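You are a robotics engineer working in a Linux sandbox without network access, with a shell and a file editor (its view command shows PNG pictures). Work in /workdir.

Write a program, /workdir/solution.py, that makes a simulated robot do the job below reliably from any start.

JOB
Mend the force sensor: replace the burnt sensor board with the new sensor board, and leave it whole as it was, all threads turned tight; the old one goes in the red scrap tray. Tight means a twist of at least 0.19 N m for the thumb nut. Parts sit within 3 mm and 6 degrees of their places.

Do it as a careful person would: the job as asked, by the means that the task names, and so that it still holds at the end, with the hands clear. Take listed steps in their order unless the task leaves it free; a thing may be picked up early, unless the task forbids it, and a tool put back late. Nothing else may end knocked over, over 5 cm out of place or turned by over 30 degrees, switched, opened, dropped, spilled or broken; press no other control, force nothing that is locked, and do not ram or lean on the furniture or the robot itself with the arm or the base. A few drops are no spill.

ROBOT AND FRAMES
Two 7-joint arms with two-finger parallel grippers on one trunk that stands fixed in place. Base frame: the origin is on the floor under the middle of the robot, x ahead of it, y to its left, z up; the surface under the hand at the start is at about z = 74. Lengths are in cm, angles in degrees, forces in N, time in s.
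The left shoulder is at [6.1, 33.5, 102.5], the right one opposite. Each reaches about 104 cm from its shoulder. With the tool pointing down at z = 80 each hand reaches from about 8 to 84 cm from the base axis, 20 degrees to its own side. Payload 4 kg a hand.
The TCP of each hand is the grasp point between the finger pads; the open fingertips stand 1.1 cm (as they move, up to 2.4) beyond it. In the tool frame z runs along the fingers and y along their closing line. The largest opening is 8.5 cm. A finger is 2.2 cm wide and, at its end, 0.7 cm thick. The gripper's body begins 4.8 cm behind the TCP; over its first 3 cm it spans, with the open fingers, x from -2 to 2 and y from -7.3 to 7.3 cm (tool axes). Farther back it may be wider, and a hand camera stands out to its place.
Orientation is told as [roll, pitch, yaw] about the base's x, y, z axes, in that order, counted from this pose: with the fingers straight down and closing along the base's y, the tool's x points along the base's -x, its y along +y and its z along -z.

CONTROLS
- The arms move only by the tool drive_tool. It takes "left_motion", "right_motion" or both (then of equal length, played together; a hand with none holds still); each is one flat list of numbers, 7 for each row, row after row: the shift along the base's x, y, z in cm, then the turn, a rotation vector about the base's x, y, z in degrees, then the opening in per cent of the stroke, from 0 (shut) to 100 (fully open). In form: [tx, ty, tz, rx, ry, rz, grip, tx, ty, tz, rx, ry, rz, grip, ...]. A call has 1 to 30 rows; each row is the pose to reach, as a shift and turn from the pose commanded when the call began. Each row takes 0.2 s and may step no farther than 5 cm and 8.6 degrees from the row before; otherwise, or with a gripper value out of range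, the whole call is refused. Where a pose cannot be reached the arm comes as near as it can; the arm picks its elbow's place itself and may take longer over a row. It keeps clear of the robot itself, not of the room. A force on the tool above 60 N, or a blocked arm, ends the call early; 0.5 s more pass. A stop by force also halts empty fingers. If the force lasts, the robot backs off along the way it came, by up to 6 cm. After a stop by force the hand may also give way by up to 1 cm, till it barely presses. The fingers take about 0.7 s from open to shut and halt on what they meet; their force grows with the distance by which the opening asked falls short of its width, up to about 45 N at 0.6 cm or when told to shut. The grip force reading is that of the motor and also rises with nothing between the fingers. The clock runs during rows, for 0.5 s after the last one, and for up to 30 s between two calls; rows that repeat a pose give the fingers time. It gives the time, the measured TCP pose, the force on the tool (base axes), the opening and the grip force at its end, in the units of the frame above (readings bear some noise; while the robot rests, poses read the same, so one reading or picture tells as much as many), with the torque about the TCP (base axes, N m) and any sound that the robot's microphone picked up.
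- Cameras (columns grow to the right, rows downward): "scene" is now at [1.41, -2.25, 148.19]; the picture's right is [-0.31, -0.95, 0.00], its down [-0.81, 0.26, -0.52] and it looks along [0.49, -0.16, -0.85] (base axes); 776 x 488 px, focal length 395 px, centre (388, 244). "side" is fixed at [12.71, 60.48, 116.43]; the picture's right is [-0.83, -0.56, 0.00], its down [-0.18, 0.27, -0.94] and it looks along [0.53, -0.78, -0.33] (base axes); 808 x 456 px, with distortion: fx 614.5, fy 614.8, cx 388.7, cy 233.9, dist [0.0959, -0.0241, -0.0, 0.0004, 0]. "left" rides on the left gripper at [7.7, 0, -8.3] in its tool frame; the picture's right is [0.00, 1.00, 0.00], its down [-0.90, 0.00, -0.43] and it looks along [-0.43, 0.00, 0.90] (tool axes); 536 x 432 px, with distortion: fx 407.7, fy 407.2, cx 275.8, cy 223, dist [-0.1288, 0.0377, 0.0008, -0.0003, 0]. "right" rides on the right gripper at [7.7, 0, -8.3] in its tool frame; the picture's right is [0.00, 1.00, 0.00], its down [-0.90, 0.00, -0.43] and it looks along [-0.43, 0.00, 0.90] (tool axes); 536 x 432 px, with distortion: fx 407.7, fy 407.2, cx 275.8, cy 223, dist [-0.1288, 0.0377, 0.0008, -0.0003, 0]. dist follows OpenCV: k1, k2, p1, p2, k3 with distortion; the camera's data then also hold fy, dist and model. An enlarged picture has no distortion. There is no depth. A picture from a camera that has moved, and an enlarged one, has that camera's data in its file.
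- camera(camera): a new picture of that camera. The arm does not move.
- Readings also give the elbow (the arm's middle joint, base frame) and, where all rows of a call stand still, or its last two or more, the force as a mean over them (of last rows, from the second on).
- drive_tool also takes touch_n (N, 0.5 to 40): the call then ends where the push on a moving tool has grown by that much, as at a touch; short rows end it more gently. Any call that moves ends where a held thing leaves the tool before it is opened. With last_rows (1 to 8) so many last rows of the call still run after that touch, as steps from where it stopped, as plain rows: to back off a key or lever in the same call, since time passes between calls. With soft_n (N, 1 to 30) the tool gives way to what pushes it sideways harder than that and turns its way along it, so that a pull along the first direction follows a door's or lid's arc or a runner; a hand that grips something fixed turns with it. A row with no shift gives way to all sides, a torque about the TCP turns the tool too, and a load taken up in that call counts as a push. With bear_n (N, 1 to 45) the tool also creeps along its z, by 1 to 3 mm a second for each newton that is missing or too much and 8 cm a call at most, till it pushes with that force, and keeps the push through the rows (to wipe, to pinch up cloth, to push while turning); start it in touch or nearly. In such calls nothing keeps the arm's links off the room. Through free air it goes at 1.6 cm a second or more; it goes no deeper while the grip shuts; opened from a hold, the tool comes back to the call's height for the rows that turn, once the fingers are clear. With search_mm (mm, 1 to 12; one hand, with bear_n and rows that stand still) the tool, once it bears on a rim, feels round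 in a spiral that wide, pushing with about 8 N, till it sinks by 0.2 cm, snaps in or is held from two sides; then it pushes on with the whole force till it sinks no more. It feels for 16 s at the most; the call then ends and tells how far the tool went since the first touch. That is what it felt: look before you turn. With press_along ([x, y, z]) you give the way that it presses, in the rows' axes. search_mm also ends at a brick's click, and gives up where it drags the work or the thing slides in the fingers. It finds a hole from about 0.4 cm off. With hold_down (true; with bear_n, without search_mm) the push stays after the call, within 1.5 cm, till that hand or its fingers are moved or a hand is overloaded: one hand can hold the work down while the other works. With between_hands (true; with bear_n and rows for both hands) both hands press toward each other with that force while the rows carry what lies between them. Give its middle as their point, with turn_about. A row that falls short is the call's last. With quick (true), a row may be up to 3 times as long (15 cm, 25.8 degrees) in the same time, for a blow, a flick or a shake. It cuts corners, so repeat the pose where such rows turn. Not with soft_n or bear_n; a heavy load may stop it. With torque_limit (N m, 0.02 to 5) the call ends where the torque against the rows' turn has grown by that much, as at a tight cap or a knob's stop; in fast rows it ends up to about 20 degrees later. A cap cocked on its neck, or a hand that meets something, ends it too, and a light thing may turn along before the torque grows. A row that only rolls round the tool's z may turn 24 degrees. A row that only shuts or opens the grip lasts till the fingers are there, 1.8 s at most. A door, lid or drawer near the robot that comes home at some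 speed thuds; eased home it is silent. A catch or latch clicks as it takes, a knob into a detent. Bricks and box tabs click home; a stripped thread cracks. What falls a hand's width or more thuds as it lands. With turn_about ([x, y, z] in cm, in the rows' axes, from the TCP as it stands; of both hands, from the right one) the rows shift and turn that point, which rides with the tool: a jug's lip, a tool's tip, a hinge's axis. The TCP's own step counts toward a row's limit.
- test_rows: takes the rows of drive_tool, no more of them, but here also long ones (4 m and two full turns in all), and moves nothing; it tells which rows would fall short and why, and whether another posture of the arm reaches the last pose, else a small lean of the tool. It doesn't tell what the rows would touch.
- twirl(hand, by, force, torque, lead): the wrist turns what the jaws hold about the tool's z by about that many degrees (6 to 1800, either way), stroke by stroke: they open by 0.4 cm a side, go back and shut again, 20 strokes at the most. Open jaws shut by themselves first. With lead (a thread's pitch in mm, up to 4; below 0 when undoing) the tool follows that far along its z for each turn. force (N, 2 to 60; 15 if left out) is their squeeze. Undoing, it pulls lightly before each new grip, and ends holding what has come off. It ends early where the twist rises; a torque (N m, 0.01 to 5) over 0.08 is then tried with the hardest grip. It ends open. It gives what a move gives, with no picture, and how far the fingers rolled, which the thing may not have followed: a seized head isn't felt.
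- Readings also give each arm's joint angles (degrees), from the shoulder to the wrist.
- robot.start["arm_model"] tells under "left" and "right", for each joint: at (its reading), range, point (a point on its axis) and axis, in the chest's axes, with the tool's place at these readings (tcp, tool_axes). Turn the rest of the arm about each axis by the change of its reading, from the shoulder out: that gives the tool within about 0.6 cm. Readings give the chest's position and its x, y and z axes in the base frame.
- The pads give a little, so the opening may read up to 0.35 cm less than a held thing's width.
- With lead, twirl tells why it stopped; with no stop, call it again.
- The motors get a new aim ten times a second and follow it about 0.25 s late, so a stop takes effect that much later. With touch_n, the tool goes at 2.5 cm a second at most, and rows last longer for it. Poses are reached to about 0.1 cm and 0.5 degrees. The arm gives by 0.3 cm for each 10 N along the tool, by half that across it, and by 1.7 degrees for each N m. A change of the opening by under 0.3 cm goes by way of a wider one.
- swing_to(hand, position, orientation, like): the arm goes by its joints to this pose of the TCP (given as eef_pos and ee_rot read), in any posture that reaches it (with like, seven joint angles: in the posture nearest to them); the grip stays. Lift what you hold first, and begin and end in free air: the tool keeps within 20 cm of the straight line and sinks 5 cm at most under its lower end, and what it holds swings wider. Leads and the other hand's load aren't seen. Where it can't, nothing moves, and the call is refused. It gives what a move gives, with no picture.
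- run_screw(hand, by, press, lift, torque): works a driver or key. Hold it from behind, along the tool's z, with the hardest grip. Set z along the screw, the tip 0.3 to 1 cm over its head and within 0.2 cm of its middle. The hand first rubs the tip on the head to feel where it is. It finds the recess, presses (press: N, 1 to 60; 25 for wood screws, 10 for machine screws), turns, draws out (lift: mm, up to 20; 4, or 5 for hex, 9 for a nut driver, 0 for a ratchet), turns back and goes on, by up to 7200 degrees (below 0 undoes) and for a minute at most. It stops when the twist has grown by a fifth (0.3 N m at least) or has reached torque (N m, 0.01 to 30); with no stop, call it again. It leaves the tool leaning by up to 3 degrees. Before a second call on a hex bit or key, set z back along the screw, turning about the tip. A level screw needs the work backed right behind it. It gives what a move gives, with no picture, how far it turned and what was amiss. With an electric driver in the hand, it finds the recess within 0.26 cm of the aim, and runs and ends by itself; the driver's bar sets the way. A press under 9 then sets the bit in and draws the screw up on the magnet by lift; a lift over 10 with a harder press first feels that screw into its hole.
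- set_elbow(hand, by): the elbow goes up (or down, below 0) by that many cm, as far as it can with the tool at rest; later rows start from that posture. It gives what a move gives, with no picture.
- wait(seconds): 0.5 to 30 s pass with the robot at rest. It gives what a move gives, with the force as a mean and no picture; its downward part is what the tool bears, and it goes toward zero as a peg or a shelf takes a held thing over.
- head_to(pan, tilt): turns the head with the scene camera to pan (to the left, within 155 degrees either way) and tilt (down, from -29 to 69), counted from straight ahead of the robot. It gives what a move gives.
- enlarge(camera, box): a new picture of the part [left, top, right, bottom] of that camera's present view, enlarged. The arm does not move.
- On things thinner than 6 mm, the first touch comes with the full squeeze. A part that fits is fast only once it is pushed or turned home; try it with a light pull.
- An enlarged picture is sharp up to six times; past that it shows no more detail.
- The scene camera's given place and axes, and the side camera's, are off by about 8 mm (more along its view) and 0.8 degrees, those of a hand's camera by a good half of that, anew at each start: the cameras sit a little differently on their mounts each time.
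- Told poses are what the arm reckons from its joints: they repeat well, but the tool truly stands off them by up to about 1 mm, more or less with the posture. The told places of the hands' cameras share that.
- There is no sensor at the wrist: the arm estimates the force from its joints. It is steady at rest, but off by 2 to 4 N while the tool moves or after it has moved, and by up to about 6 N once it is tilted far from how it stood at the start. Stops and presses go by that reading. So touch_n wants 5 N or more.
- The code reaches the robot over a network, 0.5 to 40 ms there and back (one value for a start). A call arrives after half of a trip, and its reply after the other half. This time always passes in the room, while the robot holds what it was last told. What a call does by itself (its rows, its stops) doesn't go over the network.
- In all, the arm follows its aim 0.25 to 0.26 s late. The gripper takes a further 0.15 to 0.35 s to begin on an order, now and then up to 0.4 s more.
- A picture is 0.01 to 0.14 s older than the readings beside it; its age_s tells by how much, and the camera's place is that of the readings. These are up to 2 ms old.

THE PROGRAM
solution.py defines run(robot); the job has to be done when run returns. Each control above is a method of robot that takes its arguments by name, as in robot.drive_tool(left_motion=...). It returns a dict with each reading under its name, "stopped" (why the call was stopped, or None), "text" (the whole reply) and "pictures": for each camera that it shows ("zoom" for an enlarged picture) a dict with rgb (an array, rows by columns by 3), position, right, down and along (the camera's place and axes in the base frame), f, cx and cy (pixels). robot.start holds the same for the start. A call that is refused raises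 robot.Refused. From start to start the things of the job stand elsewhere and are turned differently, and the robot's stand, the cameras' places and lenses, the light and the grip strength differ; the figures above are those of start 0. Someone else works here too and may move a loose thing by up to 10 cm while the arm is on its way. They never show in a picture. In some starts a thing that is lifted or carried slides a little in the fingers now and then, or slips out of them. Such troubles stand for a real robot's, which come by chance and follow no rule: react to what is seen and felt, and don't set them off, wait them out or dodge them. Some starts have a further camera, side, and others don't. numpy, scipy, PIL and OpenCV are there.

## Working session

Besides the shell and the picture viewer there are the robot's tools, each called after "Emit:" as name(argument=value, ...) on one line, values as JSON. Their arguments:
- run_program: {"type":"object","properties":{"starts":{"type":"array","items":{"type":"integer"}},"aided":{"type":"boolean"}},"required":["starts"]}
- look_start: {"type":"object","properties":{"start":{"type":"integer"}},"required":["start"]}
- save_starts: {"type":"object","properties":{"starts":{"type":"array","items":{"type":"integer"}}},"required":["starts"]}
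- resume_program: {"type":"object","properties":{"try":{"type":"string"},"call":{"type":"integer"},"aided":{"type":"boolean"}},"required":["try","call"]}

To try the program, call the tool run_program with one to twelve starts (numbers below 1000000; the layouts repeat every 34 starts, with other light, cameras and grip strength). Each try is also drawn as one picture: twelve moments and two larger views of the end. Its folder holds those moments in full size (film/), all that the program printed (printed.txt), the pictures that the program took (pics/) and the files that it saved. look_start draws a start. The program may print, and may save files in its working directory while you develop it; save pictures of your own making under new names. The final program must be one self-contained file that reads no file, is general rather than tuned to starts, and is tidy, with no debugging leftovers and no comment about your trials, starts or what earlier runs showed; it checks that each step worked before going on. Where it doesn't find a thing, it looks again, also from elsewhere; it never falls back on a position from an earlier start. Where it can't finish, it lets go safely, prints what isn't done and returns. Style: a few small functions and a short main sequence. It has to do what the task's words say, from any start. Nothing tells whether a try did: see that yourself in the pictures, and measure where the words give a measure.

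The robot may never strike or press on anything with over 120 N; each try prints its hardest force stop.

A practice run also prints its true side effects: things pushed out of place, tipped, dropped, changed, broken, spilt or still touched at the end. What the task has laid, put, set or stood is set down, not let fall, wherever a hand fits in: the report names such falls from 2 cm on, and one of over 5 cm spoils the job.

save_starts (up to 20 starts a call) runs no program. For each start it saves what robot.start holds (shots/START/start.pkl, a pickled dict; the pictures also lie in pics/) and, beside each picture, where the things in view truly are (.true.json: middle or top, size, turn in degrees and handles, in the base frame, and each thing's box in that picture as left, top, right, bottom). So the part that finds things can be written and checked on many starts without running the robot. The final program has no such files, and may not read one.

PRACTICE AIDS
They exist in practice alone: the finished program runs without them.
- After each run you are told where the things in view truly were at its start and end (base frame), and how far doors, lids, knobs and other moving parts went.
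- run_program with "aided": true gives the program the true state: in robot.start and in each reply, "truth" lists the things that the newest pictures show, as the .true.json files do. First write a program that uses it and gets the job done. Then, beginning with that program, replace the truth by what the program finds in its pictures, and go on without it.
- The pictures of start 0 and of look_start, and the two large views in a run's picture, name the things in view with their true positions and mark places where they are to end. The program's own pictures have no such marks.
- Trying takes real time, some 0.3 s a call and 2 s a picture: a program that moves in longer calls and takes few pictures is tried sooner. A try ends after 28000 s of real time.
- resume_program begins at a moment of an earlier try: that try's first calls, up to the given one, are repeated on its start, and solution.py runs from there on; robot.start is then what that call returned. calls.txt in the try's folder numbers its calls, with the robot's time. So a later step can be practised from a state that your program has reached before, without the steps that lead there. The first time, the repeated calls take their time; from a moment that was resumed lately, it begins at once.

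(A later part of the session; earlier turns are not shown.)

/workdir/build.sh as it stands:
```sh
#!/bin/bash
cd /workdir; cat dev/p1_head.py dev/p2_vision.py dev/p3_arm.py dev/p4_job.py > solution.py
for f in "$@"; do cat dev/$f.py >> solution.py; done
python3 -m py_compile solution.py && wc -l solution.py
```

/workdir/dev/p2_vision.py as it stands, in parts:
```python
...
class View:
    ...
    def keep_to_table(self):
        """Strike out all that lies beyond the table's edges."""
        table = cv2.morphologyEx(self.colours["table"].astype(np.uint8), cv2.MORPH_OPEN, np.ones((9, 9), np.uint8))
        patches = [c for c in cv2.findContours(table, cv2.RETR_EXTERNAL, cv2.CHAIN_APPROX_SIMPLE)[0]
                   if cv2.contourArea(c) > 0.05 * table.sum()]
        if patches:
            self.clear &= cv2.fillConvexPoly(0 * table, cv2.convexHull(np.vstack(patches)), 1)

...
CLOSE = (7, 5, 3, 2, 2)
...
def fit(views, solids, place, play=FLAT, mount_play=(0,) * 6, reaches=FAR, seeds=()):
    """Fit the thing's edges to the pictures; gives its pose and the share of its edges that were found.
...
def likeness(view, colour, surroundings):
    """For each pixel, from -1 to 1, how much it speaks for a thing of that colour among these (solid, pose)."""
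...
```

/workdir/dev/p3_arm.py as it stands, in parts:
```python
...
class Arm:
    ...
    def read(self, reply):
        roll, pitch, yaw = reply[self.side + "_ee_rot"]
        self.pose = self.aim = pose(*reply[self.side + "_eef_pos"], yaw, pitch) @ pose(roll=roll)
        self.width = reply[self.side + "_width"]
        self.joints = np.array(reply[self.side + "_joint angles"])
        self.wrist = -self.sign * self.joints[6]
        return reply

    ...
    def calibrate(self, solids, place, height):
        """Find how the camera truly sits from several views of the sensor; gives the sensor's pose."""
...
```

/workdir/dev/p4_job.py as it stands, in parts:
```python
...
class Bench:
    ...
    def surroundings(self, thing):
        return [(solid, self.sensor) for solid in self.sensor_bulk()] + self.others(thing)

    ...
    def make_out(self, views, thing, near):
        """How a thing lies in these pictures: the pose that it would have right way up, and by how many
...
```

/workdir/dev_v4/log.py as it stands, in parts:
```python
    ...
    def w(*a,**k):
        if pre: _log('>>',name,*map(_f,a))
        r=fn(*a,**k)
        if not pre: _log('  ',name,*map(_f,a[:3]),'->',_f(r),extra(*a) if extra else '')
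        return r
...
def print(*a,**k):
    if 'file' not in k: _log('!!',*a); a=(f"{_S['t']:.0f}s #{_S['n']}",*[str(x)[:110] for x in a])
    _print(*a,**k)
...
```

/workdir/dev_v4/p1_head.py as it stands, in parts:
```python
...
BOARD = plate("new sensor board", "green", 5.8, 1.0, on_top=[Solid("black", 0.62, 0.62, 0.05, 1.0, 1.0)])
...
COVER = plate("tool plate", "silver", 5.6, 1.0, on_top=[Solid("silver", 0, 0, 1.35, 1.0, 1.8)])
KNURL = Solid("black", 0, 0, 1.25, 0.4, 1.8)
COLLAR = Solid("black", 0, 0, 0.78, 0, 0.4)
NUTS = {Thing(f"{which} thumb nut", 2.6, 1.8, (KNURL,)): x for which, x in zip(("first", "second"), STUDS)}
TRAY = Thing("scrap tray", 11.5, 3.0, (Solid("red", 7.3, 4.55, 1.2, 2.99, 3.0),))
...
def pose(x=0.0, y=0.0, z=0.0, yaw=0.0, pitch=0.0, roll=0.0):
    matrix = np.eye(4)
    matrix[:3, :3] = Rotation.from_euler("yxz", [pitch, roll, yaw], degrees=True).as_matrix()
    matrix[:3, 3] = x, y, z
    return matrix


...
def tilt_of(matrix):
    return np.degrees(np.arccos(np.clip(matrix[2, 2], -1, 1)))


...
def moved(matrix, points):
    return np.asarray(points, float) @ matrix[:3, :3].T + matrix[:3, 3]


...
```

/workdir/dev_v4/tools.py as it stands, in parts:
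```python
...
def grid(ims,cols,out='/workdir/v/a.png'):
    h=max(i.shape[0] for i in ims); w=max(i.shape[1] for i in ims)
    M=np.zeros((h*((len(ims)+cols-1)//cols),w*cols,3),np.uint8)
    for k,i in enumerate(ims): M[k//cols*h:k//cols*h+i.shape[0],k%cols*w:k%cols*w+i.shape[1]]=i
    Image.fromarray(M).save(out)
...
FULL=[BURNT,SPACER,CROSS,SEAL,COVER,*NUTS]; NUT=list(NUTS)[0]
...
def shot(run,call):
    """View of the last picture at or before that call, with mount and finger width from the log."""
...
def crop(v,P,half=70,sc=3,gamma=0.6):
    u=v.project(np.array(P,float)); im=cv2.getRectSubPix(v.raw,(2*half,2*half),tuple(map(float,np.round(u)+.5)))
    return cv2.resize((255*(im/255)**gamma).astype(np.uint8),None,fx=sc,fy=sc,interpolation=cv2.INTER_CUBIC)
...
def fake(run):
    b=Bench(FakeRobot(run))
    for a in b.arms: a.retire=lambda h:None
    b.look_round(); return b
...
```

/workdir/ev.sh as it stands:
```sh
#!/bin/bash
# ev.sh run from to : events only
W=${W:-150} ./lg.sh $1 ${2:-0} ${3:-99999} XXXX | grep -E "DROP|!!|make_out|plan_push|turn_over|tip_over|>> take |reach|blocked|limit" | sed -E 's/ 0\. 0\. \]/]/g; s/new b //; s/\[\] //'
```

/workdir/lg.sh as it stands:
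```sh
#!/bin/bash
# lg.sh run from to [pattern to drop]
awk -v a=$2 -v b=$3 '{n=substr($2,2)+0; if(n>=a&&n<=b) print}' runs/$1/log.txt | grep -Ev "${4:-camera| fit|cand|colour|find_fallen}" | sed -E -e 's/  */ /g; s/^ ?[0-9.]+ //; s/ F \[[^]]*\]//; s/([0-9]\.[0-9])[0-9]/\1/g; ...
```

Emit:
run_program(starts=[1,3,7,10,14,17,23,26], aided=true)

```text
start 1: the program ran to its end; ended at 1956 s after 1237 calls; force stops 0; side effects: none; picture: runs/027_start1/film.png
truly, at the start (base frame, cm): new sensor board middle [62.2, -21.7, 74.5], turned 172.0 degrees; spacer frame middle [69.5, -5.0, 78.5], turned -90.0 degrees; measuring cross middle [69.5, -5.0, 79.6], turned -90.0 degrees; dust seal middle [69.5, -5.0, 80.6], turned -90.0 degrees; tool plate middle [69.5, -5.0, 82.0], turned -90.0 degrees; thumb nut middle [69.5, -1.2, 83.0], turned -90.0 degrees; thumb nut middle [69.5, -8.8, 83.0], turned -90.0 degrees; burnt sensor board middle [69.5, -5.0, 77.5], turned -90.0 degrees; red scrap tray top [81.0, 25.0, 74.4], turned -90.0 degrees; tennis ball middle [76.7, -38.5, 77.7], turned -116.0 degrees; white dish middle [76.7, -38.5, 75.2], turned -116.0 degrees; sensor housing middle [69.5, -5.0, 78.5], turned -90.0 degrees; red scrap tray middle [81.0, 25.0, 75.5], turned -90.0 degrees
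truly, at the end (base frame, cm): new sensor board middle [62.2, -21.7, 74.5], turned 172.0 degrees; spacer frame middle [69.5, -5.0, 78.5], turned -90.0 degrees; measuring cross middle [69.5, -5.0, 79.6], turned -90.0 degrees; dust seal middle [69.5, -5.0, 80.6], turned -90.0 degrees; tool plate middle [65.3, -6.5, 79.3], turned -35.0 degrees; thumb nut middle [61.2, 6.6, 74.9], turned 66.0 degrees; thumb nut middle [69.7, -13.8, 74.9], turned 133.0 degrees; burnt sensor board middle [69.5, -5.0, 77.5], turned -90.0 degrees; red scrap tray top [81.0, 25.0, 74.4], turned -90.0 degrees
550s #282 Setback: the tool plate is nowhere to be seen
664s #359 Setback: the tool plate is nowhere to be seen
795s #449 Setback: the tool plate is nowhere to be seen
914s #527 Setback: the tool plate is nowhere to be seen
1029s #604 Setback: the tool plate is nowhere to be seen
1141s #681 Setback: the tool plate is nowhere to be seen
1256s #759 Setback: the tool plate is nowhere to be seen
1369s #836 Setback: the tool plate is nowhere to be seen
1483s #913 Setback: the tool plate is nowhere to be seen
1615s #1003 Setback: the tool plate is nowhere to be seen
1725s #1080 Setback: the tool plate is nowhere to be seen
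1834s #1157 Setback: the tool plate is nowhere to be seen
1950s #1235 Setback: the tool plate is nowhere to be seen
1956s #1237 Not done: take off the tool plate; take off the dust seal; take off the measuring cross; take off the spacer frame; take
real 1716

start 3: the program ran to its end; ended at 1214 s after 706 calls; force stops 0; side effects: none; picture: runs/027_start3/film.png
truly, at the start (base frame, cm): new sensor board middle [51.2, -23.6, 74.5], turned -80.0 degrees; spacer frame middle [54.5, 5.0, 78.5], turned -90.0 degrees; measuring cross middle [54.5, 5.0, 79.6], turned -90.0 degrees; dust seal middle [54.5, 5.0, 80.6], turned -90.0 degrees; tool plate middle [54.5, 5.0, 82.0], turned -90.0 degrees; thumb nut middle [54.5, 8.8, 83.0], turned -90.0 degrees; thumb nut middle [54.5, 1.2, 83.0], turned -90.0 degrees; burnt sensor board middle [54.5, 5.0, 77.5], turned -90.0 degrees; red scrap tray top [66.0, 35.0, 74.4], turned -90.0 degrees; tennis ball middle [63.6, -26.7, 77.7], turned -58.0 degrees; sensor housing middle [54.5, 5.0, 78.5], turned -90.0 degrees; white dish middle [63.6, -26.7, 75.2], turned -58.0 degrees; red scrap tray middle [66.0, 35.0, 75.5], turned -90.0 degrees; leaflet middle [87.7, -5.2, 87.3], turned -91.0 degrees
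truly, at the end (base frame, cm): new sensor board middle [54.6, 5.0, 77.5], turned 90.0 degrees; spacer frame middle [54.6, 5.0, 78.5], turned -90.0 degrees; measuring cross middle [54.6, 5.0, 79.6], turned 89.0 degrees; dust seal middle [54.6, 5.0, 80.6], turned -90.0 degrees; tool plate middle [54.6, 5.0, 82.0], turned -90.0 degrees; thumb nut middle [54.6, 1.2, 83.7], turned -38.0 degrees; thumb nut middle [54.6, 8.8, 83.7], turned 125.0 degrees; burnt sensor board middle [66.1, 35.0, 74.9], turned 90.0 degrees; red scrap tray top [66.0, 35.0, 74.4], turned -90.0 degrees; tennis ball middle [63.6, -26.7, 77.7], turned -58.0 degrees; red scrap tray middle [66.0, 35.0, 75.5], turned -90.0 degrees; white dish middle [63.6, -26.7, 75.2], turned -58.0 degrees
1211s #705 The force sensor is mended.
real 1236

start 7: the program ran to its end; ended at 1213 s after 764 calls; force stops 0; side effects: none; picture: runs/027_start7/film.png
truly, at the start (base frame, cm): new sensor board middle [46.1, -21.8, 74.5], turned -100.0 degrees; spacer frame middle [54.5, -10.0, 78.5], turned -90.0 degrees; measuring cross middle [54.5, -10.0, 79.6], turned -90.0 degrees; dust seal middle [54.5, -10.0, 80.6], turned -90.0 degrees; tool plate middle [54.5, -10.0, 82.0], turned -90.0 degrees; thumb nut middle [54.5, -6.2, 83.0], turned -90.0 degrees; thumb nut middle [54.5, -13.8, 83.0], turned -90.0 degrees; burnt sensor board middle [54.5, -10.0, 77.5], turned -90.0 degrees; red scrap tray top [66.0, 20.0, 74.4], turned -90.0 degrees; tennis ball middle [56.5, -46.2, 77.7], turned -107.0 degrees; white dish middle [56.5, -46.2, 75.2], turned -107.0 degrees; sensor housing middle [54.5, -10.0, 78.5], turned -90.0 degrees; leaflet middle [76.3, -14.2, 87.3], turned -83.0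 degrees; red scrap tray middle [66.0, 20.0, 75.5], turned -90.0 degrees
truly, at the end (base frame, cm): new sensor board middle [54.4, -9.9, 77.5], turned -89.0 degrees; spacer frame middle [54.4, -9.9, 78.5], turned -89.0 degrees; measuring cross middle [54.4, -9.9, 79.6], turned -90.0 degrees; dust seal middle [54.4, -10.0, 80.6], turned -90.0 degrees; tool plate middle [54.4, -10.0, 82.0], turned 91.0 degrees; thumb nut middle [54.4, -6.1, 83.7], turned 178.0 degrees; thumb nut middle [54.4, -13.7, 83.7], turned -99.0 degrees; burnt sensor board middle [66.2, 20.2, 74.9], turned -90.0 degrees; red scrap tray top [66.0, 20.0, 74.4], turned -90.0 degrees; tennis ball middle [56.5, -46.2, 77.7], turned -107.0 degrees; white dish middle [56.5, -46.2, 75.2], turned -107.0 degrees
932s #563 Setback: the fingers missed the second thumb nut
963s #589 Setback: the fingers missed the second thumb nut
993s #615 Setback: the fingers missed the second thumb nut
1026s #642 Setback: the fingers missed the second thumb nut
1208s #763 The force sensor is mended.
real 1176

start 10: the program ran to its end; ended at 1046 s after 574 calls; force stops 0; side effects: none; picture: runs/027_start10/film.png
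truly, at the start (base frame, cm): new sensor board middle [60.6, -12.7, 74.5], turned 132.0 degrees; spacer frame middle [69.5, -5.0, 78.5], turned -90.0 degrees; measuring cross middle [69.5, -5.0, 79.6], turned -90.0 degrees; dust seal middle [69.5, -5.0, 80.6], turned -90.0 degrees; tool plate middle [69.5, -5.0, 82.0], turned -90.0 degrees; thumb nut middle [69.5, -1.2, 83.0], turned -90.0 degrees; thumb nut middle [69.5, -8.8, 83.0], turned -90.0 degrees; burnt sensor board middle [69.5, -5.0, 77.5], turned -90.0 degrees; red scrap tray top [81.0, 25.0, 74.4], turned -90.0 degrees; sensor housing middle [69.5, -5.0, 78.5], turned -90.0 degrees; tennis ball middle [74.6, -38.2, 77.7], turned -117.0 degrees; white dish middle [74.6, -38.2, 75.2], turned -117.0 degrees
truly, at the end (base frame, cm): new sensor board middle [69.5, -5.1, 77.5], turned 90.0 degrees; spacer frame middle [69.5, -5.1, 78.5], turned -90.0 degrees; measuring cross middle [69.5, -5.1, 79.6], turned -90.0 degrees; dust seal middle [69.5, -5.1, 80.6], turned -90.0 degrees; tool plate middle [69.5, -5.1, 82.0], turned 90.0 degrees; thumb nut middle [69.5, -1.3, 83.7], turned 144.0 degrees; thumb nut middle [69.4, -8.9, 83.7], turned -108.0 degrees; burnt sensor board middle [81.0, 24.9, 74.9], turned -90.0 degrees; red scrap tray top [81.0, 25.0, 74.4], turned -90.0 degrees
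1003s #552 Setback: the first thumb nut is on its thread
1040s #573 The force sensor is mended.
real 1091

start 14: the program ran to its end; ended at 1092 s after 630 calls; force stops 0; side effects: none; picture: runs/027_start14/film.png
truly, at the start (base frame, cm): new sensor board middle [74.6, -8.3, 74.5], turned -177.0 degrees; spacer frame middle [64.5, -10.0, 78.5], turned -90.0 degrees; measuring cross middle [64.5, -10.0, 79.6], turned -90.0 degrees; dust seal middle [64.5, -10.0, 80.6], turned -90.0 degrees; tool plate middle [64.5, -10.0, 82.0], turned -90.0 degrees; thumb nut middle [64.5, -6.2, 83.0], turned -90.0 degrees; thumb nut middle [64.5, -13.8, 83.0], turned -90.0 degrees; burnt sensor board middle [64.5, -10.0, 77.5], turned -90.0 degrees; red scrap tray top [76.0, 20.0, 74.4], turned -90.0 degrees; sensor housing middle [64.5, -10.0, 78.5], turned -90.0 degrees; red scrap tray middle [76.0, 20.0, 75.5], turned -90.0 degrees; tennis ball middle [76.8, -45.7, 77.7], turned -105.0 degrees
truly, at the end (base frame, cm): new sensor board middle [64.3, -10.0, 77.5], turned -90.0 degrees; spacer frame middle [64.3, -10.0, 78.5], turned -91.0 degrees; measuring cross middle [64.3, -10.0, 79.6], turned -91.0 degrees; dust seal middle [64.3, -10.0, 80.6], turned -90.0 degrees; tool plate middle [64.3, -10.0, 82.0], turned -90.0 degrees; thumb nut middle [64.4, -6.2, 83.7], turned -115.0 degrees; thumb nut middle [64.3, -13.8, 83.7], turned -75.0 degrees; burnt sensor board middle [76.0, 20.0, 74.9], turned -90.0 degrees; red scrap tray top [76.0, 20.0, 74.4], turned -90.0 degrees
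1086s #629 The force sensor is mended.
real 1158

start 17: the program ran to its end; ended at 976 s after 551 calls; force stops 0; side effects: none; picture: runs/027_start17/film.png
truly, at the start (base frame, cm): new sensor board middle [67.0, -29.3, 74.5], turned -30.0 degrees; spacer frame middle [64.5, -10.0, 78.5], turned -90.0 degrees; measuring cross middle [64.5, -10.0, 79.6], turned -90.0 degrees; dust seal middle [64.5, -10.0, 80.6], turned -90.0 degrees; tool plate middle [64.5, -10.0, 82.0], turned -90.0 degrees; thumb nut middle [64.5, -6.2, 83.0], turned -90.0 degrees; thumb nut middle [64.5, -13.8, 83.0], turned -90.0 degrees; burnt sensor board middle [64.5, -10.0, 77.5], turned -90.0 degrees; red scrap tray top [76.0, 20.0, 74.4], turned -90.0 degrees; sensor housing middle [64.5, -10.0, 78.5], turned -90.0 degrees; red scrap tray middle [76.0, 20.0, 75.5], turned -90.0 degrees; tennis ball middle [74.5, -43.8, 77.7], turned -79.0 degrees
truly, at the end (base frame, cm): new sensor board middle [64.4, -10.0, 77.5], turned 90.0 degrees; spacer frame middle [64.4, -10.0, 78.5], turned -90.0 degrees; measuring cross middle [64.4, -9.9, 79.6], turned 90.0 degrees; dust seal middle [64.4, -10.0, 80.6], turned -90.0 degrees; tool plate middle [64.4, -10.0, 82.0], turned -89.0 degrees; thumb nut middle [64.4, -6.2, 83.7], turned -114.0 degrees; thumb nut middle [64.4, -13.8, 83.7], turned -110.0 degrees; burnt sensor board middle [76.0, 20.0, 74.9], turned -90.0 degrees; red scrap tray top [76.0, 20.0, 74.4], turned -90.0 degrees
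970s #550 The force sensor is mended.
real 1031

start 23: the program ran to its end; ended at 1372 s after 812 calls; force stops 0; side effects: none; picture: runs/027_start23/film.png
truly, at the start (base frame, cm): new sensor board middle [45.5, -28.6, 74.5], turned 26.0 degrees; spacer frame middle [54.5, -15.0, 78.5], turned -90.0 degrees; measuring cross middle [54.5, -15.0, 79.6], turned -90.0 degrees; dust seal middle [54.5, -15.0, 80.6], turned -90.0 degrees; tool plate middle [54.5, -15.0, 82.0], turned -90.0 degrees; thumb nut middle [54.5, -11.2, 83.0], turned -90.0 degrees; thumb nut middle [54.5, -18.8, 83.0], turned -90.0 degrees; burnt sensor board middle [54.5, -15.0, 77.5], turned -90.0 degrees; red scrap tray top [66.0, 15.0, 74.4], turned -90.0 degrees; tennis ball middle [55.1, -49.8, 77.7], turned -96.0 degrees; white dish middle [55.1, -49.8, 75.2], turned -96.0 degrees; sensor housing middle [54.5, -15.0, 78.5], turned -90.0 degrees; red scrap tray middle [66.0, 15.0, 75.5], turned -90.0 degrees
truly, at the end (base frame, cm): new sensor board middle [54.5, -15.0, 77.5], turned -90.0 degrees; spacer frame middle [54.5, -15.0, 78.5], turned -90.0 degrees; measuring cross middle [54.5, -15.1, 79.6], turned -90.0 degrees; dust seal middle [54.5, -15.0, 80.6], turned -90.0 degrees; tool plate middle [54.5, -15.0, 82.0], turned 90.0 degrees; thumb nut middle [54.5, -11.2, 83.7], turned 39.0 degrees; thumb nut middle [54.5, -18.8, 83.7], turned 57.0 degrees; burnt sensor board middle [66.0, 15.0, 74.9], turned -90.0 degrees; red scrap tray top [66.0, 15.0, 74.4], turned -90.0 degrees; tennis ball middle [55.1, -49.8, 77.7], turned -96.0 degrees; white dish middle [55.1, -49.8, 75.2], turned -96.0 degrees; sensor housing middle [54.5, -15.0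, 78.5], turned -90.0 degrees
1367s #811 The force sensor is mended.
real 1354

start 26: the program ran to its end; ended at 1144 s after 685 calls; force stops 0; side effects: none; picture: runs/027_start26/film.png
truly, at the start (base frame, cm): new sensor board middle [59.4, -32.5, 74.5], turned -161.0 degrees; spacer frame middle [64.5, -15.0, 78.5], turned -90.0 degrees; measuring cross middle [64.5, -15.0, 79.6], turned -90.0 degrees; dust seal middle [64.5, -15.0, 80.6], turned -90.0 degrees; tool plate middle [64.5, -15.0, 82.0], turned -90.0 degrees; thumb nut middle [64.5, -11.2, 83.0], turned -90.0 degrees; thumb nut middle [64.5, -18.8, 83.0], turned -90.0 degrees; burnt sensor board middle [64.5, -15.0, 77.5], turned -90.0 degrees; red scrap tray top [76.0, 15.0, 74.4], turned -90.0 degrees; tennis ball middle [70.3, -49.4, 77.7], turned -84.0 degrees; white dish middle [70.3, -49.4, 75.2], turned -84.0 degrees; sensor housing middle [64.5, -15.0, 78.5], turned -90.0 degrees; red scrap tray middle [76.0, 15.0, 75.5], turned -90.0 degrees
truly, at the end (base frame, cm): new sensor board middle [64.6, -15.1, 77.5], turned -90.0 degrees; spacer frame middle [64.6, -15.1, 78.5], turned -90.0 degrees; measuring cross middle [64.6, -15.0, 79.6], turned -90.0 degrees; dust seal middle [64.6, -15.1, 80.6], turned -90.0 degrees; tool plate middle [64.6, -15.0, 82.0], turned -90.0 degrees; thumb nut middle [64.5, -11.2, 83.7], turned -4.0 degrees; thumb nut middle [64.6, -18.8, 83.7], turned 10.0 degrees; burnt sensor board middle [76.0, 15.0, 74.9], turned -90.0 degrees; red scrap tray top [76.0, 15.0, 74.4], turned -90.0 degrees; tennis ball middle [70.3, -49.4, 77.7], turned -84.0 degrees; white dish middle [70.3, -49.4, 75.2], turned -84.0 degrees
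1138s #684 The force sensor is mended.
real 1168
```

```bash
cd /workdir && ./build.sh; grep -c DROP runs/027*/log.txt | tr '\n' ' '; W=170 ./ev.sh 027_start1 0 283 | tail -14; W=150 ./lg.sh 027_start1 196 216 "camera|drive"; echo; W=170 ./ev.sh 027_start7 520 760
```

```text
1309 solution.py
runs/027_start1/log.txt:2 runs/027_start10/log.txt:4 runs/027_start14/log.txt:3 runs/027_start17/log.txt:4 runs/027_start23/log.txt:8 runs/027_start26/log.txt:6 runs/027_start3/log.txt:4 runs/027_start7/log.txt:3 #164 DROP second nut [ 8.9 0.3 14.3 54.2 0.3 0.2]
#166 !! Setback: the second nut slipped out of the fingers
#183 make_out second nut -> [[ 69.7 -13.8 74.0 -0.]0] [([61.2 6.6 74.9] 66.0 0) ([69.7 -13.8 74.9] 133.0 0)]
#186 >> take tool plate [ 69.5 -5. 81.1 -90.3] G(0.0 [ 69.5 -5. 83.3 -90.3] 6.8)
#190 DROP tool plate [ 7.0 -5.1 14.3 0.0 -0. -0.0]
#192 !! Setback: the tool plate slipped out of the fingers
#208 make_out tool plate -> None [([65.3 -6.5 79.3] -35.0 71)]
#220 make_out tool plate -> [[ 65.7 -7.0 78.9 -0.9 -66.8 -2.0]2] [([65.3 -6.5 79.3] -35.0 71)]
#232 make_out tool plate -> None [([65.3 -6.5 79.3] -35.0 71)]
#244 make_out tool plate -> None [([65.3 -6.5 79.3] -35.0 71)]
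#257 make_out tool plate -> None [([65.3 -6.5 79.3] -35.0 71)]
#269 make_out tool plate -> None [([65.3 -6.5 79.3] -35.0 71)]
#282 make_out tool plate -> None [([65.3 -6.5 79.3] -35.0 71)]
#282 !! Setback: the tool plate is nowhere to be seen
#196 candidates [s] 74.0 -> [] 
#208 make_out [] tool plate -> None [([65.3 -6.5 79.3] -35.0 71)]

#531 make_out first nut -> [[36.2 0.3 74.0 -0.]0] [([36.2 0.4 74.9] -33.0 0) ([53.9 -19.8 75.2] 43.0 39)]
#538 >> take first nut [36.1 0.4 74.0 -0.] G(0.1 [ 36.1 0.4 77. -120.] 3.8)
#559 >> take second nut [ 53.7 -19.7 74.0 -0.] G(0.2 [ 53.7 -19.7 77. 120.] 3.8)
#563 !! Setback: the fingers missed the second nut
#579 make_out second nut -> [[ 53.7 -19.8 74.1 -0.]0] [([54.4 -6.1 83.7] 178.0 0) ([53.9 -19.8 75.2] 43.0 39)]
#585 >> take second nut [ 53.8 -19.9 74.0 -0.] G(0.3 [ 53.8 -19.9 77. -60.] 3.8)
#589 !! Setback: the fingers missed the second nut
#605 make_out second nut -> [[ 53.6 -19.8 74.1 -0.]0] [([54.4 -6.1 83.7] 178.0 0) ([53.9 -19.9 75.2] 43.0 39)]
#611 >> take second nut [ 53.7 -19.9 74.0 -0.] G(0.3 [ 53.7 -19.9 77. -60.] 3.8)
#615 !! Setback: the fingers missed the second nut
#632 make_out second nut -> [[ 53.6 -19.7 74.1 -0.]0] [([54.4 -6.1 83.7] 178.0 0) ([53.8 -19.8 75.2] 43.0 39)]
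#638 >> take second nut [ 53.7 -19.9 74.0 -0.] G(0.3 [ 53.7 -19.9 77. -60.] 3.8)
#642 !! Setback: the fingers missed the second nut
#658 make_out second nut -> [[ 53.6 -19.8 74.1 -0.]2] [([54.4 -6.1 83.7] 178.0 0) ([53.8 -19.8 75.2] 43.0 39)]
#658 >> take second nut [ 53.6 -19.8 74.1 -0.] G(0.1 [ 53.6 -19.8 77.1 -120.] 3.8)
#662 >> tip_over 
#683 make_out second nut -> None [([54.4 -6.1 83.7] 178.0 0) ([41.5 0.2 75.2] -22.0 90)]
#695 make_out second nut -> None [([54.4 -6.1 83.7] 178.0 0) ([41.5 0.2 75.2] -22.0 90)]
#707 make_out second nut -> None [([54.4 -6.1 83.7] 178.0 0) ([41.5 0.2 75.2] -22.0 90)]
#719 make_out second nut -> [[41.5 -0. 74.0 69.6]1] [([54.4 -6.1 83.7] 178.0 0) ([41.5 0.2 75.2] -22.0 90)]
#719 >> take second nut [41.5 -0. 74.0 69.6] G(0.2 [41.5 -0. 77.0 69.6] 3.8)
#723 >> tip_over 
#744 make_out second nut -> [[37.4 -0.4 74.0 -0.]0] [([54.4 -6.1 83.7] 178.0 0) ([37.4 -0.4 74.9] 57.0 0)]
#751 >> take second nut [37.3 -0.4 74.0 -0.] G(0.1 [ 37.3 -0.4 77. -120.] 3.8)
```

```bash
cd /workdir && cat t.py; grep -E "#(66[3-9]|67[0-2]) " runs/027_start7/log.txt | grep cand | sed -E 's/  */ /g'; cat > /tmp/a.py <<'EOF'
exec(open('dev/tools.py').read())
def views(run,n):
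    ns=[int(x) for x in re.findall(r'#(\d+) +camera',open(f'runs/{run}/log.txt').read()) if int(x)<=n][-4:]
    return [shot(run,k) for k in ns]
ims=[]
vs=views('027_start1',208)
b=fake('027_start1'); b.sensor=pose(69.5,-5,74,-90.3); b.parts=FULL[:4]
for v in vs: ims.append(crop(v,(65.3,-6.5,79.3),190,1,.7))
for v in vs:
    v.keep_to_table(); g=likeness(v,'silver',b.surroundings(COVER)); v.raw=np.dstack([(g+1)*127]*3).astype(np.uint8); ims.append(crop(v,(65.3,-6.5,79.3),190,1,1))
for v in views('027_start7',579): ims.append(crop(v,(53.8,-19.8,75.2),47,4,.5))
grid(ims,4)
EOF
python3 /tmp/a.py
```

```text
exec(open('dev/tools.py').read())
import ast
_fit=fit; SH=[]
def fit(*a,**k):
    r=_fit(*a,**k); SH.append(round(float(r[1]*100))); return r
T={t.name:t for t in FULL+[BOARD]}
for f in sorted(glob.glob('runs/019_*/log.txt')):
    run=f.split('/')[1]; b=None; parts=list(FULL); last_t=None; n=0
    for l in open(f):
        m=re.search(r'  calibrate.*-> \[([^\]]*)\]',l)
        if m: S=pose(*map(float,m[1].split()))
        m=re.search(r'>> (take_off|put_on|screw_on|scrap) +(.*)',l)
        if m:
            t=T[m[2].strip()]; NEW=[BOARD]+FULL[1:]
            parts=[] if m[1]=='scrap' else NEW[:NEW.index(t)] if m[1]!='take_off' else FULL[:5]+FULL[6:] if t==NUT else FULL[:min(FULL.index(t),5)]
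        m=re.search(r'#(\d+) +make_out +\[,*\] (.*) -> (None|\[\[([^\]]*)\],(\w+)\]) (.*)',l)
        if not m or m[3]=='None': continue
        p=np.array(m[4].split(),float); tr=ast.literal_eval(m[6])
        if not tr: continue
        tr=min(tr,key=lambda t:norm(np.array(t[0][:2])-p[:2])); c=int(m[1])
        if last_t and norm(np.array(tr[0])-last_t[0])<1 and abs(tr[2]-last_t[2])<5: continue
        last_t=tr; n+=1
        if run=='019_start12' and 170<c<560: continue
        b=b or fake(run); b.sensor=S; b.table=S[2,3]; b.parts=parts; b.places={TRAY:b.places[TRAY]}; SH.clear()
        r=b.make_out([shot(run,k) for k in (c-6,c-4,c-2,c)],T[m[2]],pose(*p))
        want=0 if tr[2]<45 or (m[2] in (SEAL.name,SPACER.name,BURNT.name)) else 1 if tr[2]<135 and 'nut' in m[2] else 2
        bad=r is None or r[1]!=want or (want==1 and abs(wrap(yaw_of(r[0])-p[3]))>20) or (want!=1 and abs(tilt_of(r[0])-min(tr[2],180-tr[2]))>4)
        if bad: print('BAD' if bad else '   ',run[9:],c,m[2][-5:],r and (six(r[0]).round().tolist()[2:],int(r[1])),SH,tr[1:])
1075.9 #671 candidates [s] 74.02 -> [[ 66.9 19.6 74.02 -79.9 0. 0. ],[ 65.7 18.1 74.02 -79.9 0. 0. ],[ 68.1 21.1 74.02 -79.9 0. 0. ]] 
```

View /workdir/v/a.png

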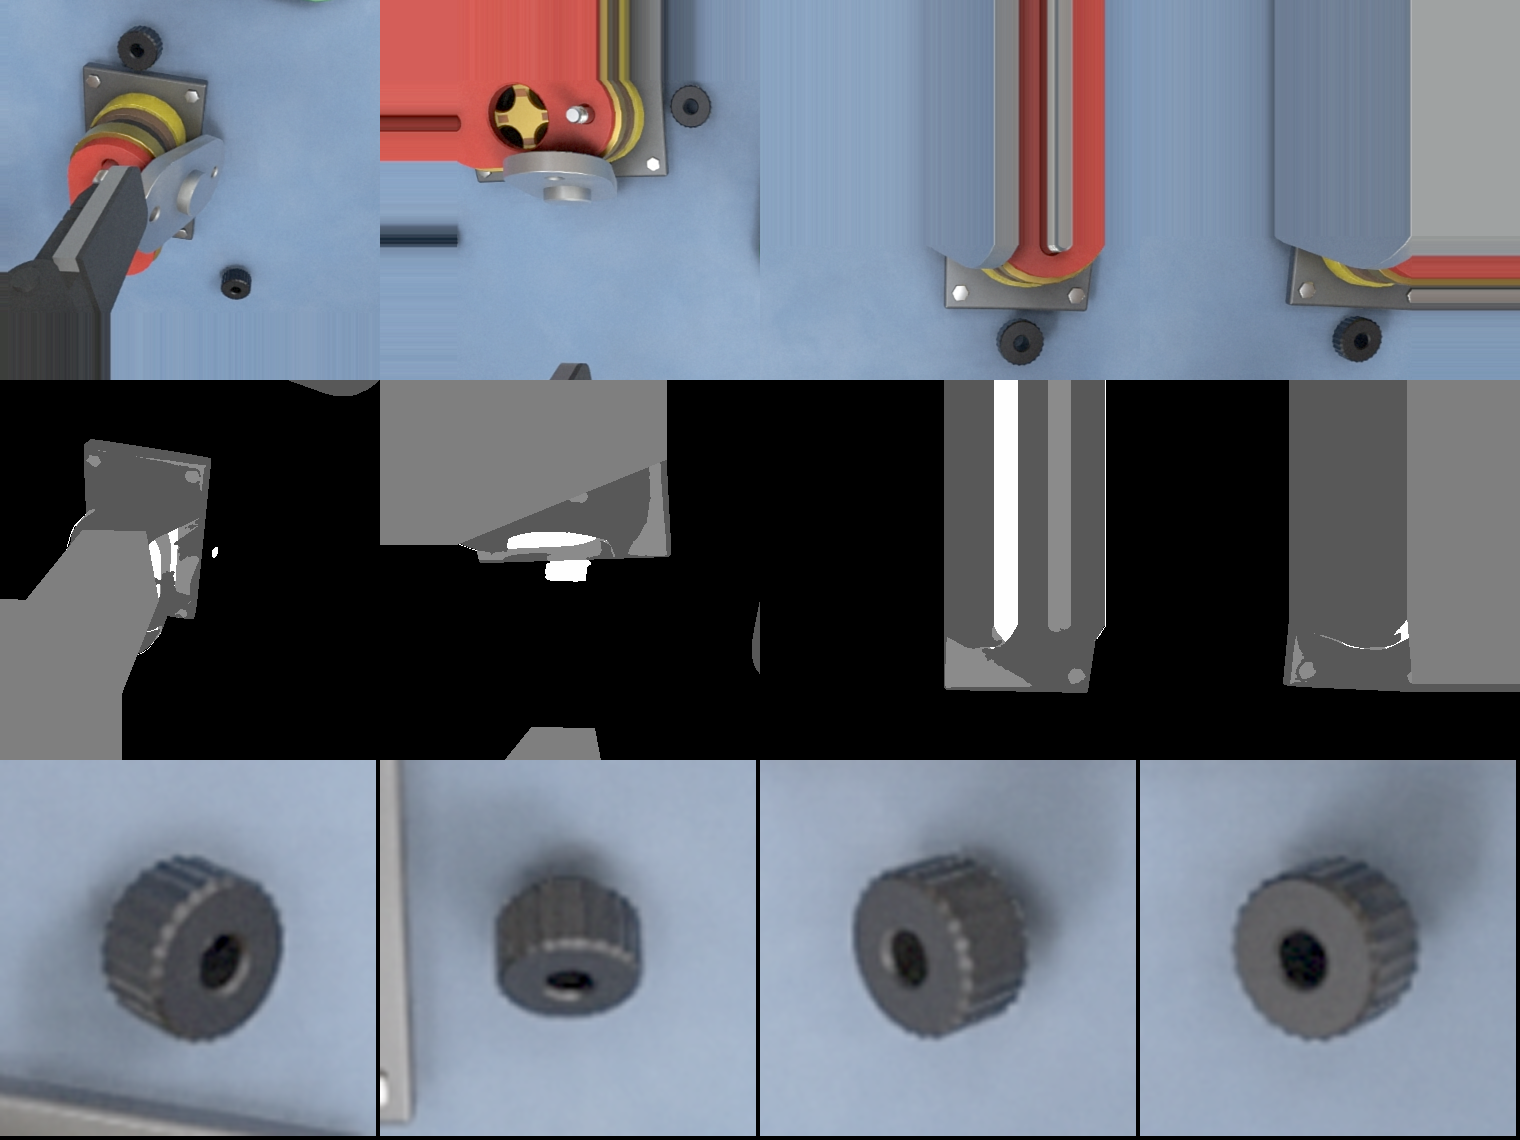

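```bash
cd /workdir && cat > cases.py <<'EOF'
# collects make_out cases with truth
exec(open('dev/tools.py').read())
import ast
T={t.name:t for t in FULL+[BOARD]}
def cases(runs,want):
  for f in sorted(sum([glob.glob(f'runs/{r}*/log.txt') for r in runs],[])):
    run=f.split('/')[1]; parts=list(FULL); cams=[]; 
    for l in open(f):
        m=re.search(r'#(\d+) +camera',l)
        if m: cams.append(int(m[1]))
        m=re.search(r'  calibrate.*-> \[([^\]]*)\]',l) or re.search(r'track_sensor.*True \[([^\]]*)\]',l)
        if m: S=pose(*map(float,m[1].split()))
        m=re.search(r'>> (take_off|put_on|screw_on|scrap) +(.*)',l)
        if m:
            t=T[m[2].strip()]; NEW=[BOARD]+FULL[1:]
            parts=[] if m[1]=='scrap' else NEW[:NEW.index(t)] if m[1]!='take_off' else FULL[:5]+FULL[6:] if t==NUT else FULL[:min(FULL.index(t),5)]
        m=re.search(r'#(\d+) +make_out +\[,*\] (.*) -> (None|\[\[([^\]]*)\],([\w.]+)\]) (.*)',l)
        if not m or not re.search(want,m[2]): continue
        tr=ast.literal_eval(m[6])
        if tr: yield dict(run=run,n=int(m[1]),cams=cams[-4:],thing=T[m[2]],parts=parts,S=S,truth=tr,old=m[4] and np.array(m[4].split(),float))
_B={}
def setup(c):
    if c['run'] not in _B: _B[c['run']]=fake(c['run'])
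    b=_B[c['run']]; b.sensor=c['S']; b.table=c['S'][2,3]; b.parts=c['parts']; b.places={TRAY:b.places[TRAY]}
    vs=[shot(c['run'],k) for k in c['cams']]; near=pose(*np.mean([v.hand[:3,3] for v in vs],0))
    tr=min(c['truth'],key=lambda t:norm(t[0][:2]-(near[:2,3] if c['old'] is None else c['old'][:2])))
    for o in c['truth']:
        if o is not tr and o[0][2]<76: b.places[[n for n in NUTS if n!=c['thing']][0]]=pose(*o[0][:2],74)
    return b,vs,near,tr
EOF
cat > t6.py <<'EOF'
exec(open('cases.py').read())
from multiprocessing import Pool
def job(c):
    b,vs,near,tr=setup(c); got={}
    def nl(views,rough):
        middle, down = moved(rough, (0, 0, 1.1)), pose(z=-1.1); way=np.degrees(np.arctan2(rough[1, 2], rough[0, 2]))
        got['t']=round(tilt_of(rough))
        got['s']=[round(100*fit(views,[KNURL],pose(*middle)@down,(.3,.3,.3,0,0,0),reaches=CLOSE)[1])]+[round(100*fit(views,[KNURL,COLLAR],pose(*middle,way,p)@down,(.3,.3,.3,0,2,6),reaches=CLOSE)[1]) for p in (39,90,-90)]
        return 0,None,0
    b.nut_lies=nl; b.make_out(vs,c['thing'],near)
    return tr[2],c['run'][1:3]+c['run'][9:],c['n'],got.get('t'),got.get('s')
cs=[c for c in cases(['019','027'],'nut') if c['old'] is not None]
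for r in sorted(Pool(4).map(job,cs)): print(*r,end=' | ')
EOF
nproc; time python3 t6.py
```

```text
2
0 1912 142 12 [91, 91, 54, 61] | 0 1912 184 17 [90, 66, 50, 53] | 0 1912 268 12 [90, 86, 51, 60] | 0 1912 353 13 [90, 86, 52, 60] | 0 1912 369 14 [89, 88, 54, 56] | 0 1912 412 15 [89, 84, 53, 55] | 0 1912 454 15 [90, 78, 46, 53] | 0 1912 538 13 [92, 87, 51, 58] | 0 1912 581 11 [97, 83, 53, 51] | 0 1912 674 14 [97, 85, 51, 46] | 0 1912 1087 13 [96, 81, 50, 50] | 0 1918 120 14 [95, 71, 45, 44] | 0 1918 213 9 [93, 80, 50, 47] | 0 1918 603 10 [90, 83, 52, 51] | 0 1918 650 8 [92, 40, 51, 52] | 0 1918 658 16 [76, 56, 43, 42] | 0 1921 101 18 [97, 87, 50, 51] | 0 1921 216 14 [96, 85, 57, 54] | 0 1922 101 14 [95, 91, 64, 63] | 0 1922 487 8 [94, 50, 65, 59] | 0 1922 573 8 [92, 49, 60, 58] | 0 1922 598 68 [46, 48, 47, 39] | 0 1922 643 8 [93, 48, 58, 54] | 0 1922 678 7 [94, 54, 59, 60] | 0 1922 756 9 [92, 47, 65, 63] | 0 1922 835 6 [92, 55, 55, 55] | 0 1922 860 66 [51, 46, 43, 44] | 0 1922 905 7 [90, 47, 53, 50] | 0 1922 939 10 [94, 49, 60, 58] | 0 1922 965 24 [46, 45, 31, 44] | 0 1922 1010 7 [93, 54, 60, 57] | 0 1922 1044 7 [90, 53, 56, 55] | 0 1922 1123 6 [96, 55, 60, 51] | 0 1922 1148 67 [49, 48, 42, 42] | 0 1924 184 12 [98, 81, 47, 46] | 0 1924 508 67 [53, 54, 42, 46] | 0 1924 516 21 [78, 60, 53, 58] | 0 1924 537 14 [94, 86, 50, 48] | 0 271 183 10 [92, 74, 51, 50] | 0 2710 535 9 [93, 57, 45, 51] | 0 2710 547 23 [88, 60, 47, 48] | 0 2714 586 16 [95, 76, 51, 53] | 0 2717 120 13 [94, 88, 52, 51] | 0 2723 169 12 [92, 86, 49, 55] | 0 2723 246 13 [94, 85, 56, 56] | 0 2723 792 8 [94, 86, 62, 61] | 0 2726 170 11 [99, 88, 56, 53] | 0 2726 246 13 [92, 80, 52, 48] | 0 2726 270 13 [98, 89, 54, 62] | 0 273 549 14 [95, 91, 58, 55] | 0 273 681 13 [100, 94, 59, 51] | 0 277 182 13 [94, 86, 56,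 60] | 0 277 531 13 [99, 88, 59, 55] | 0 277 744 12 [98, 85, 55, 58] | 39 277 579 39 [84, 99, 52, 54] | 39 277 605 37 [86, 99, 52, 53] | 39 277 632 38 [85, 97, 57, 57] | 39 277 658 40 [84, 98, 55, 58] | 90 1912 121 84 [65, 58, 75, 89] | 90 1912 163 96 [60, 64, 95, 74] | 90 1912 204 95 [68, 62, 84, 84] | 90 1912 245 100 [46, 55, 87, 60] | 90 1912 289 86 [69, 62, 66, 93] | 90 1912 332 97 [61, 56, 89, 66] | 90 1912 390 88 [69, 59, 73, 91] | 90 1912 433 86 [70, 65, 77, 96] | 90 1912 474 93 [70, 65, 87, 88] | 90 1912 515 83 [58, 53, 66, 88] | 90 1912 559 84 [67, 60, 73, 96] | 90 1912 652 87 [65, 60, 94, 87] | 90 1918 99 88 [53, 49, 61, 81] | 90 1918 192 74 [65, 44, 59, 82] | 90 1921 195 79 [73, 60, 70, 95] | 90 1924 163 86 [60, 52, 58, 82] | 90 2714 561 80 [48, 60, 68, 79] | 90 2723 144 97 [61, 59, 84, 66] | 90 2726 145 97 [73, 60, 94, 67] | 90 273 656 97 [74, 67, 92, 76] | 90 277 506 91 [66, 60, 98, 93] | 90 277 719 94 [70, 65, 89, 69] | 153 273 631 25 [67, 68, 38, 36] | 180 1912 100 13 [88, 83, 58, 58] | 180 1912 224 12 [90, 86, 54, 58] | 180 1912 311 16 [89, 90, 57, 64] | 180 1912 494 16 [85, 78, 59, 59] | 180 1921 173 13 [97, 89, 57, 61] | 180 2714 524 15 [97, 88, 54, 51] | 180 2723 119 12 [99, 91, 54, 51] | 180 2726 119 11 [100, 92, 56, 55] | 180 273 524 12 [96, 89, 59, 60] | 180 277 457 16 [98, 92, 58, 59] | 
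real	1m10.070s
user	2m12.717s
sys	0m1.344s
```

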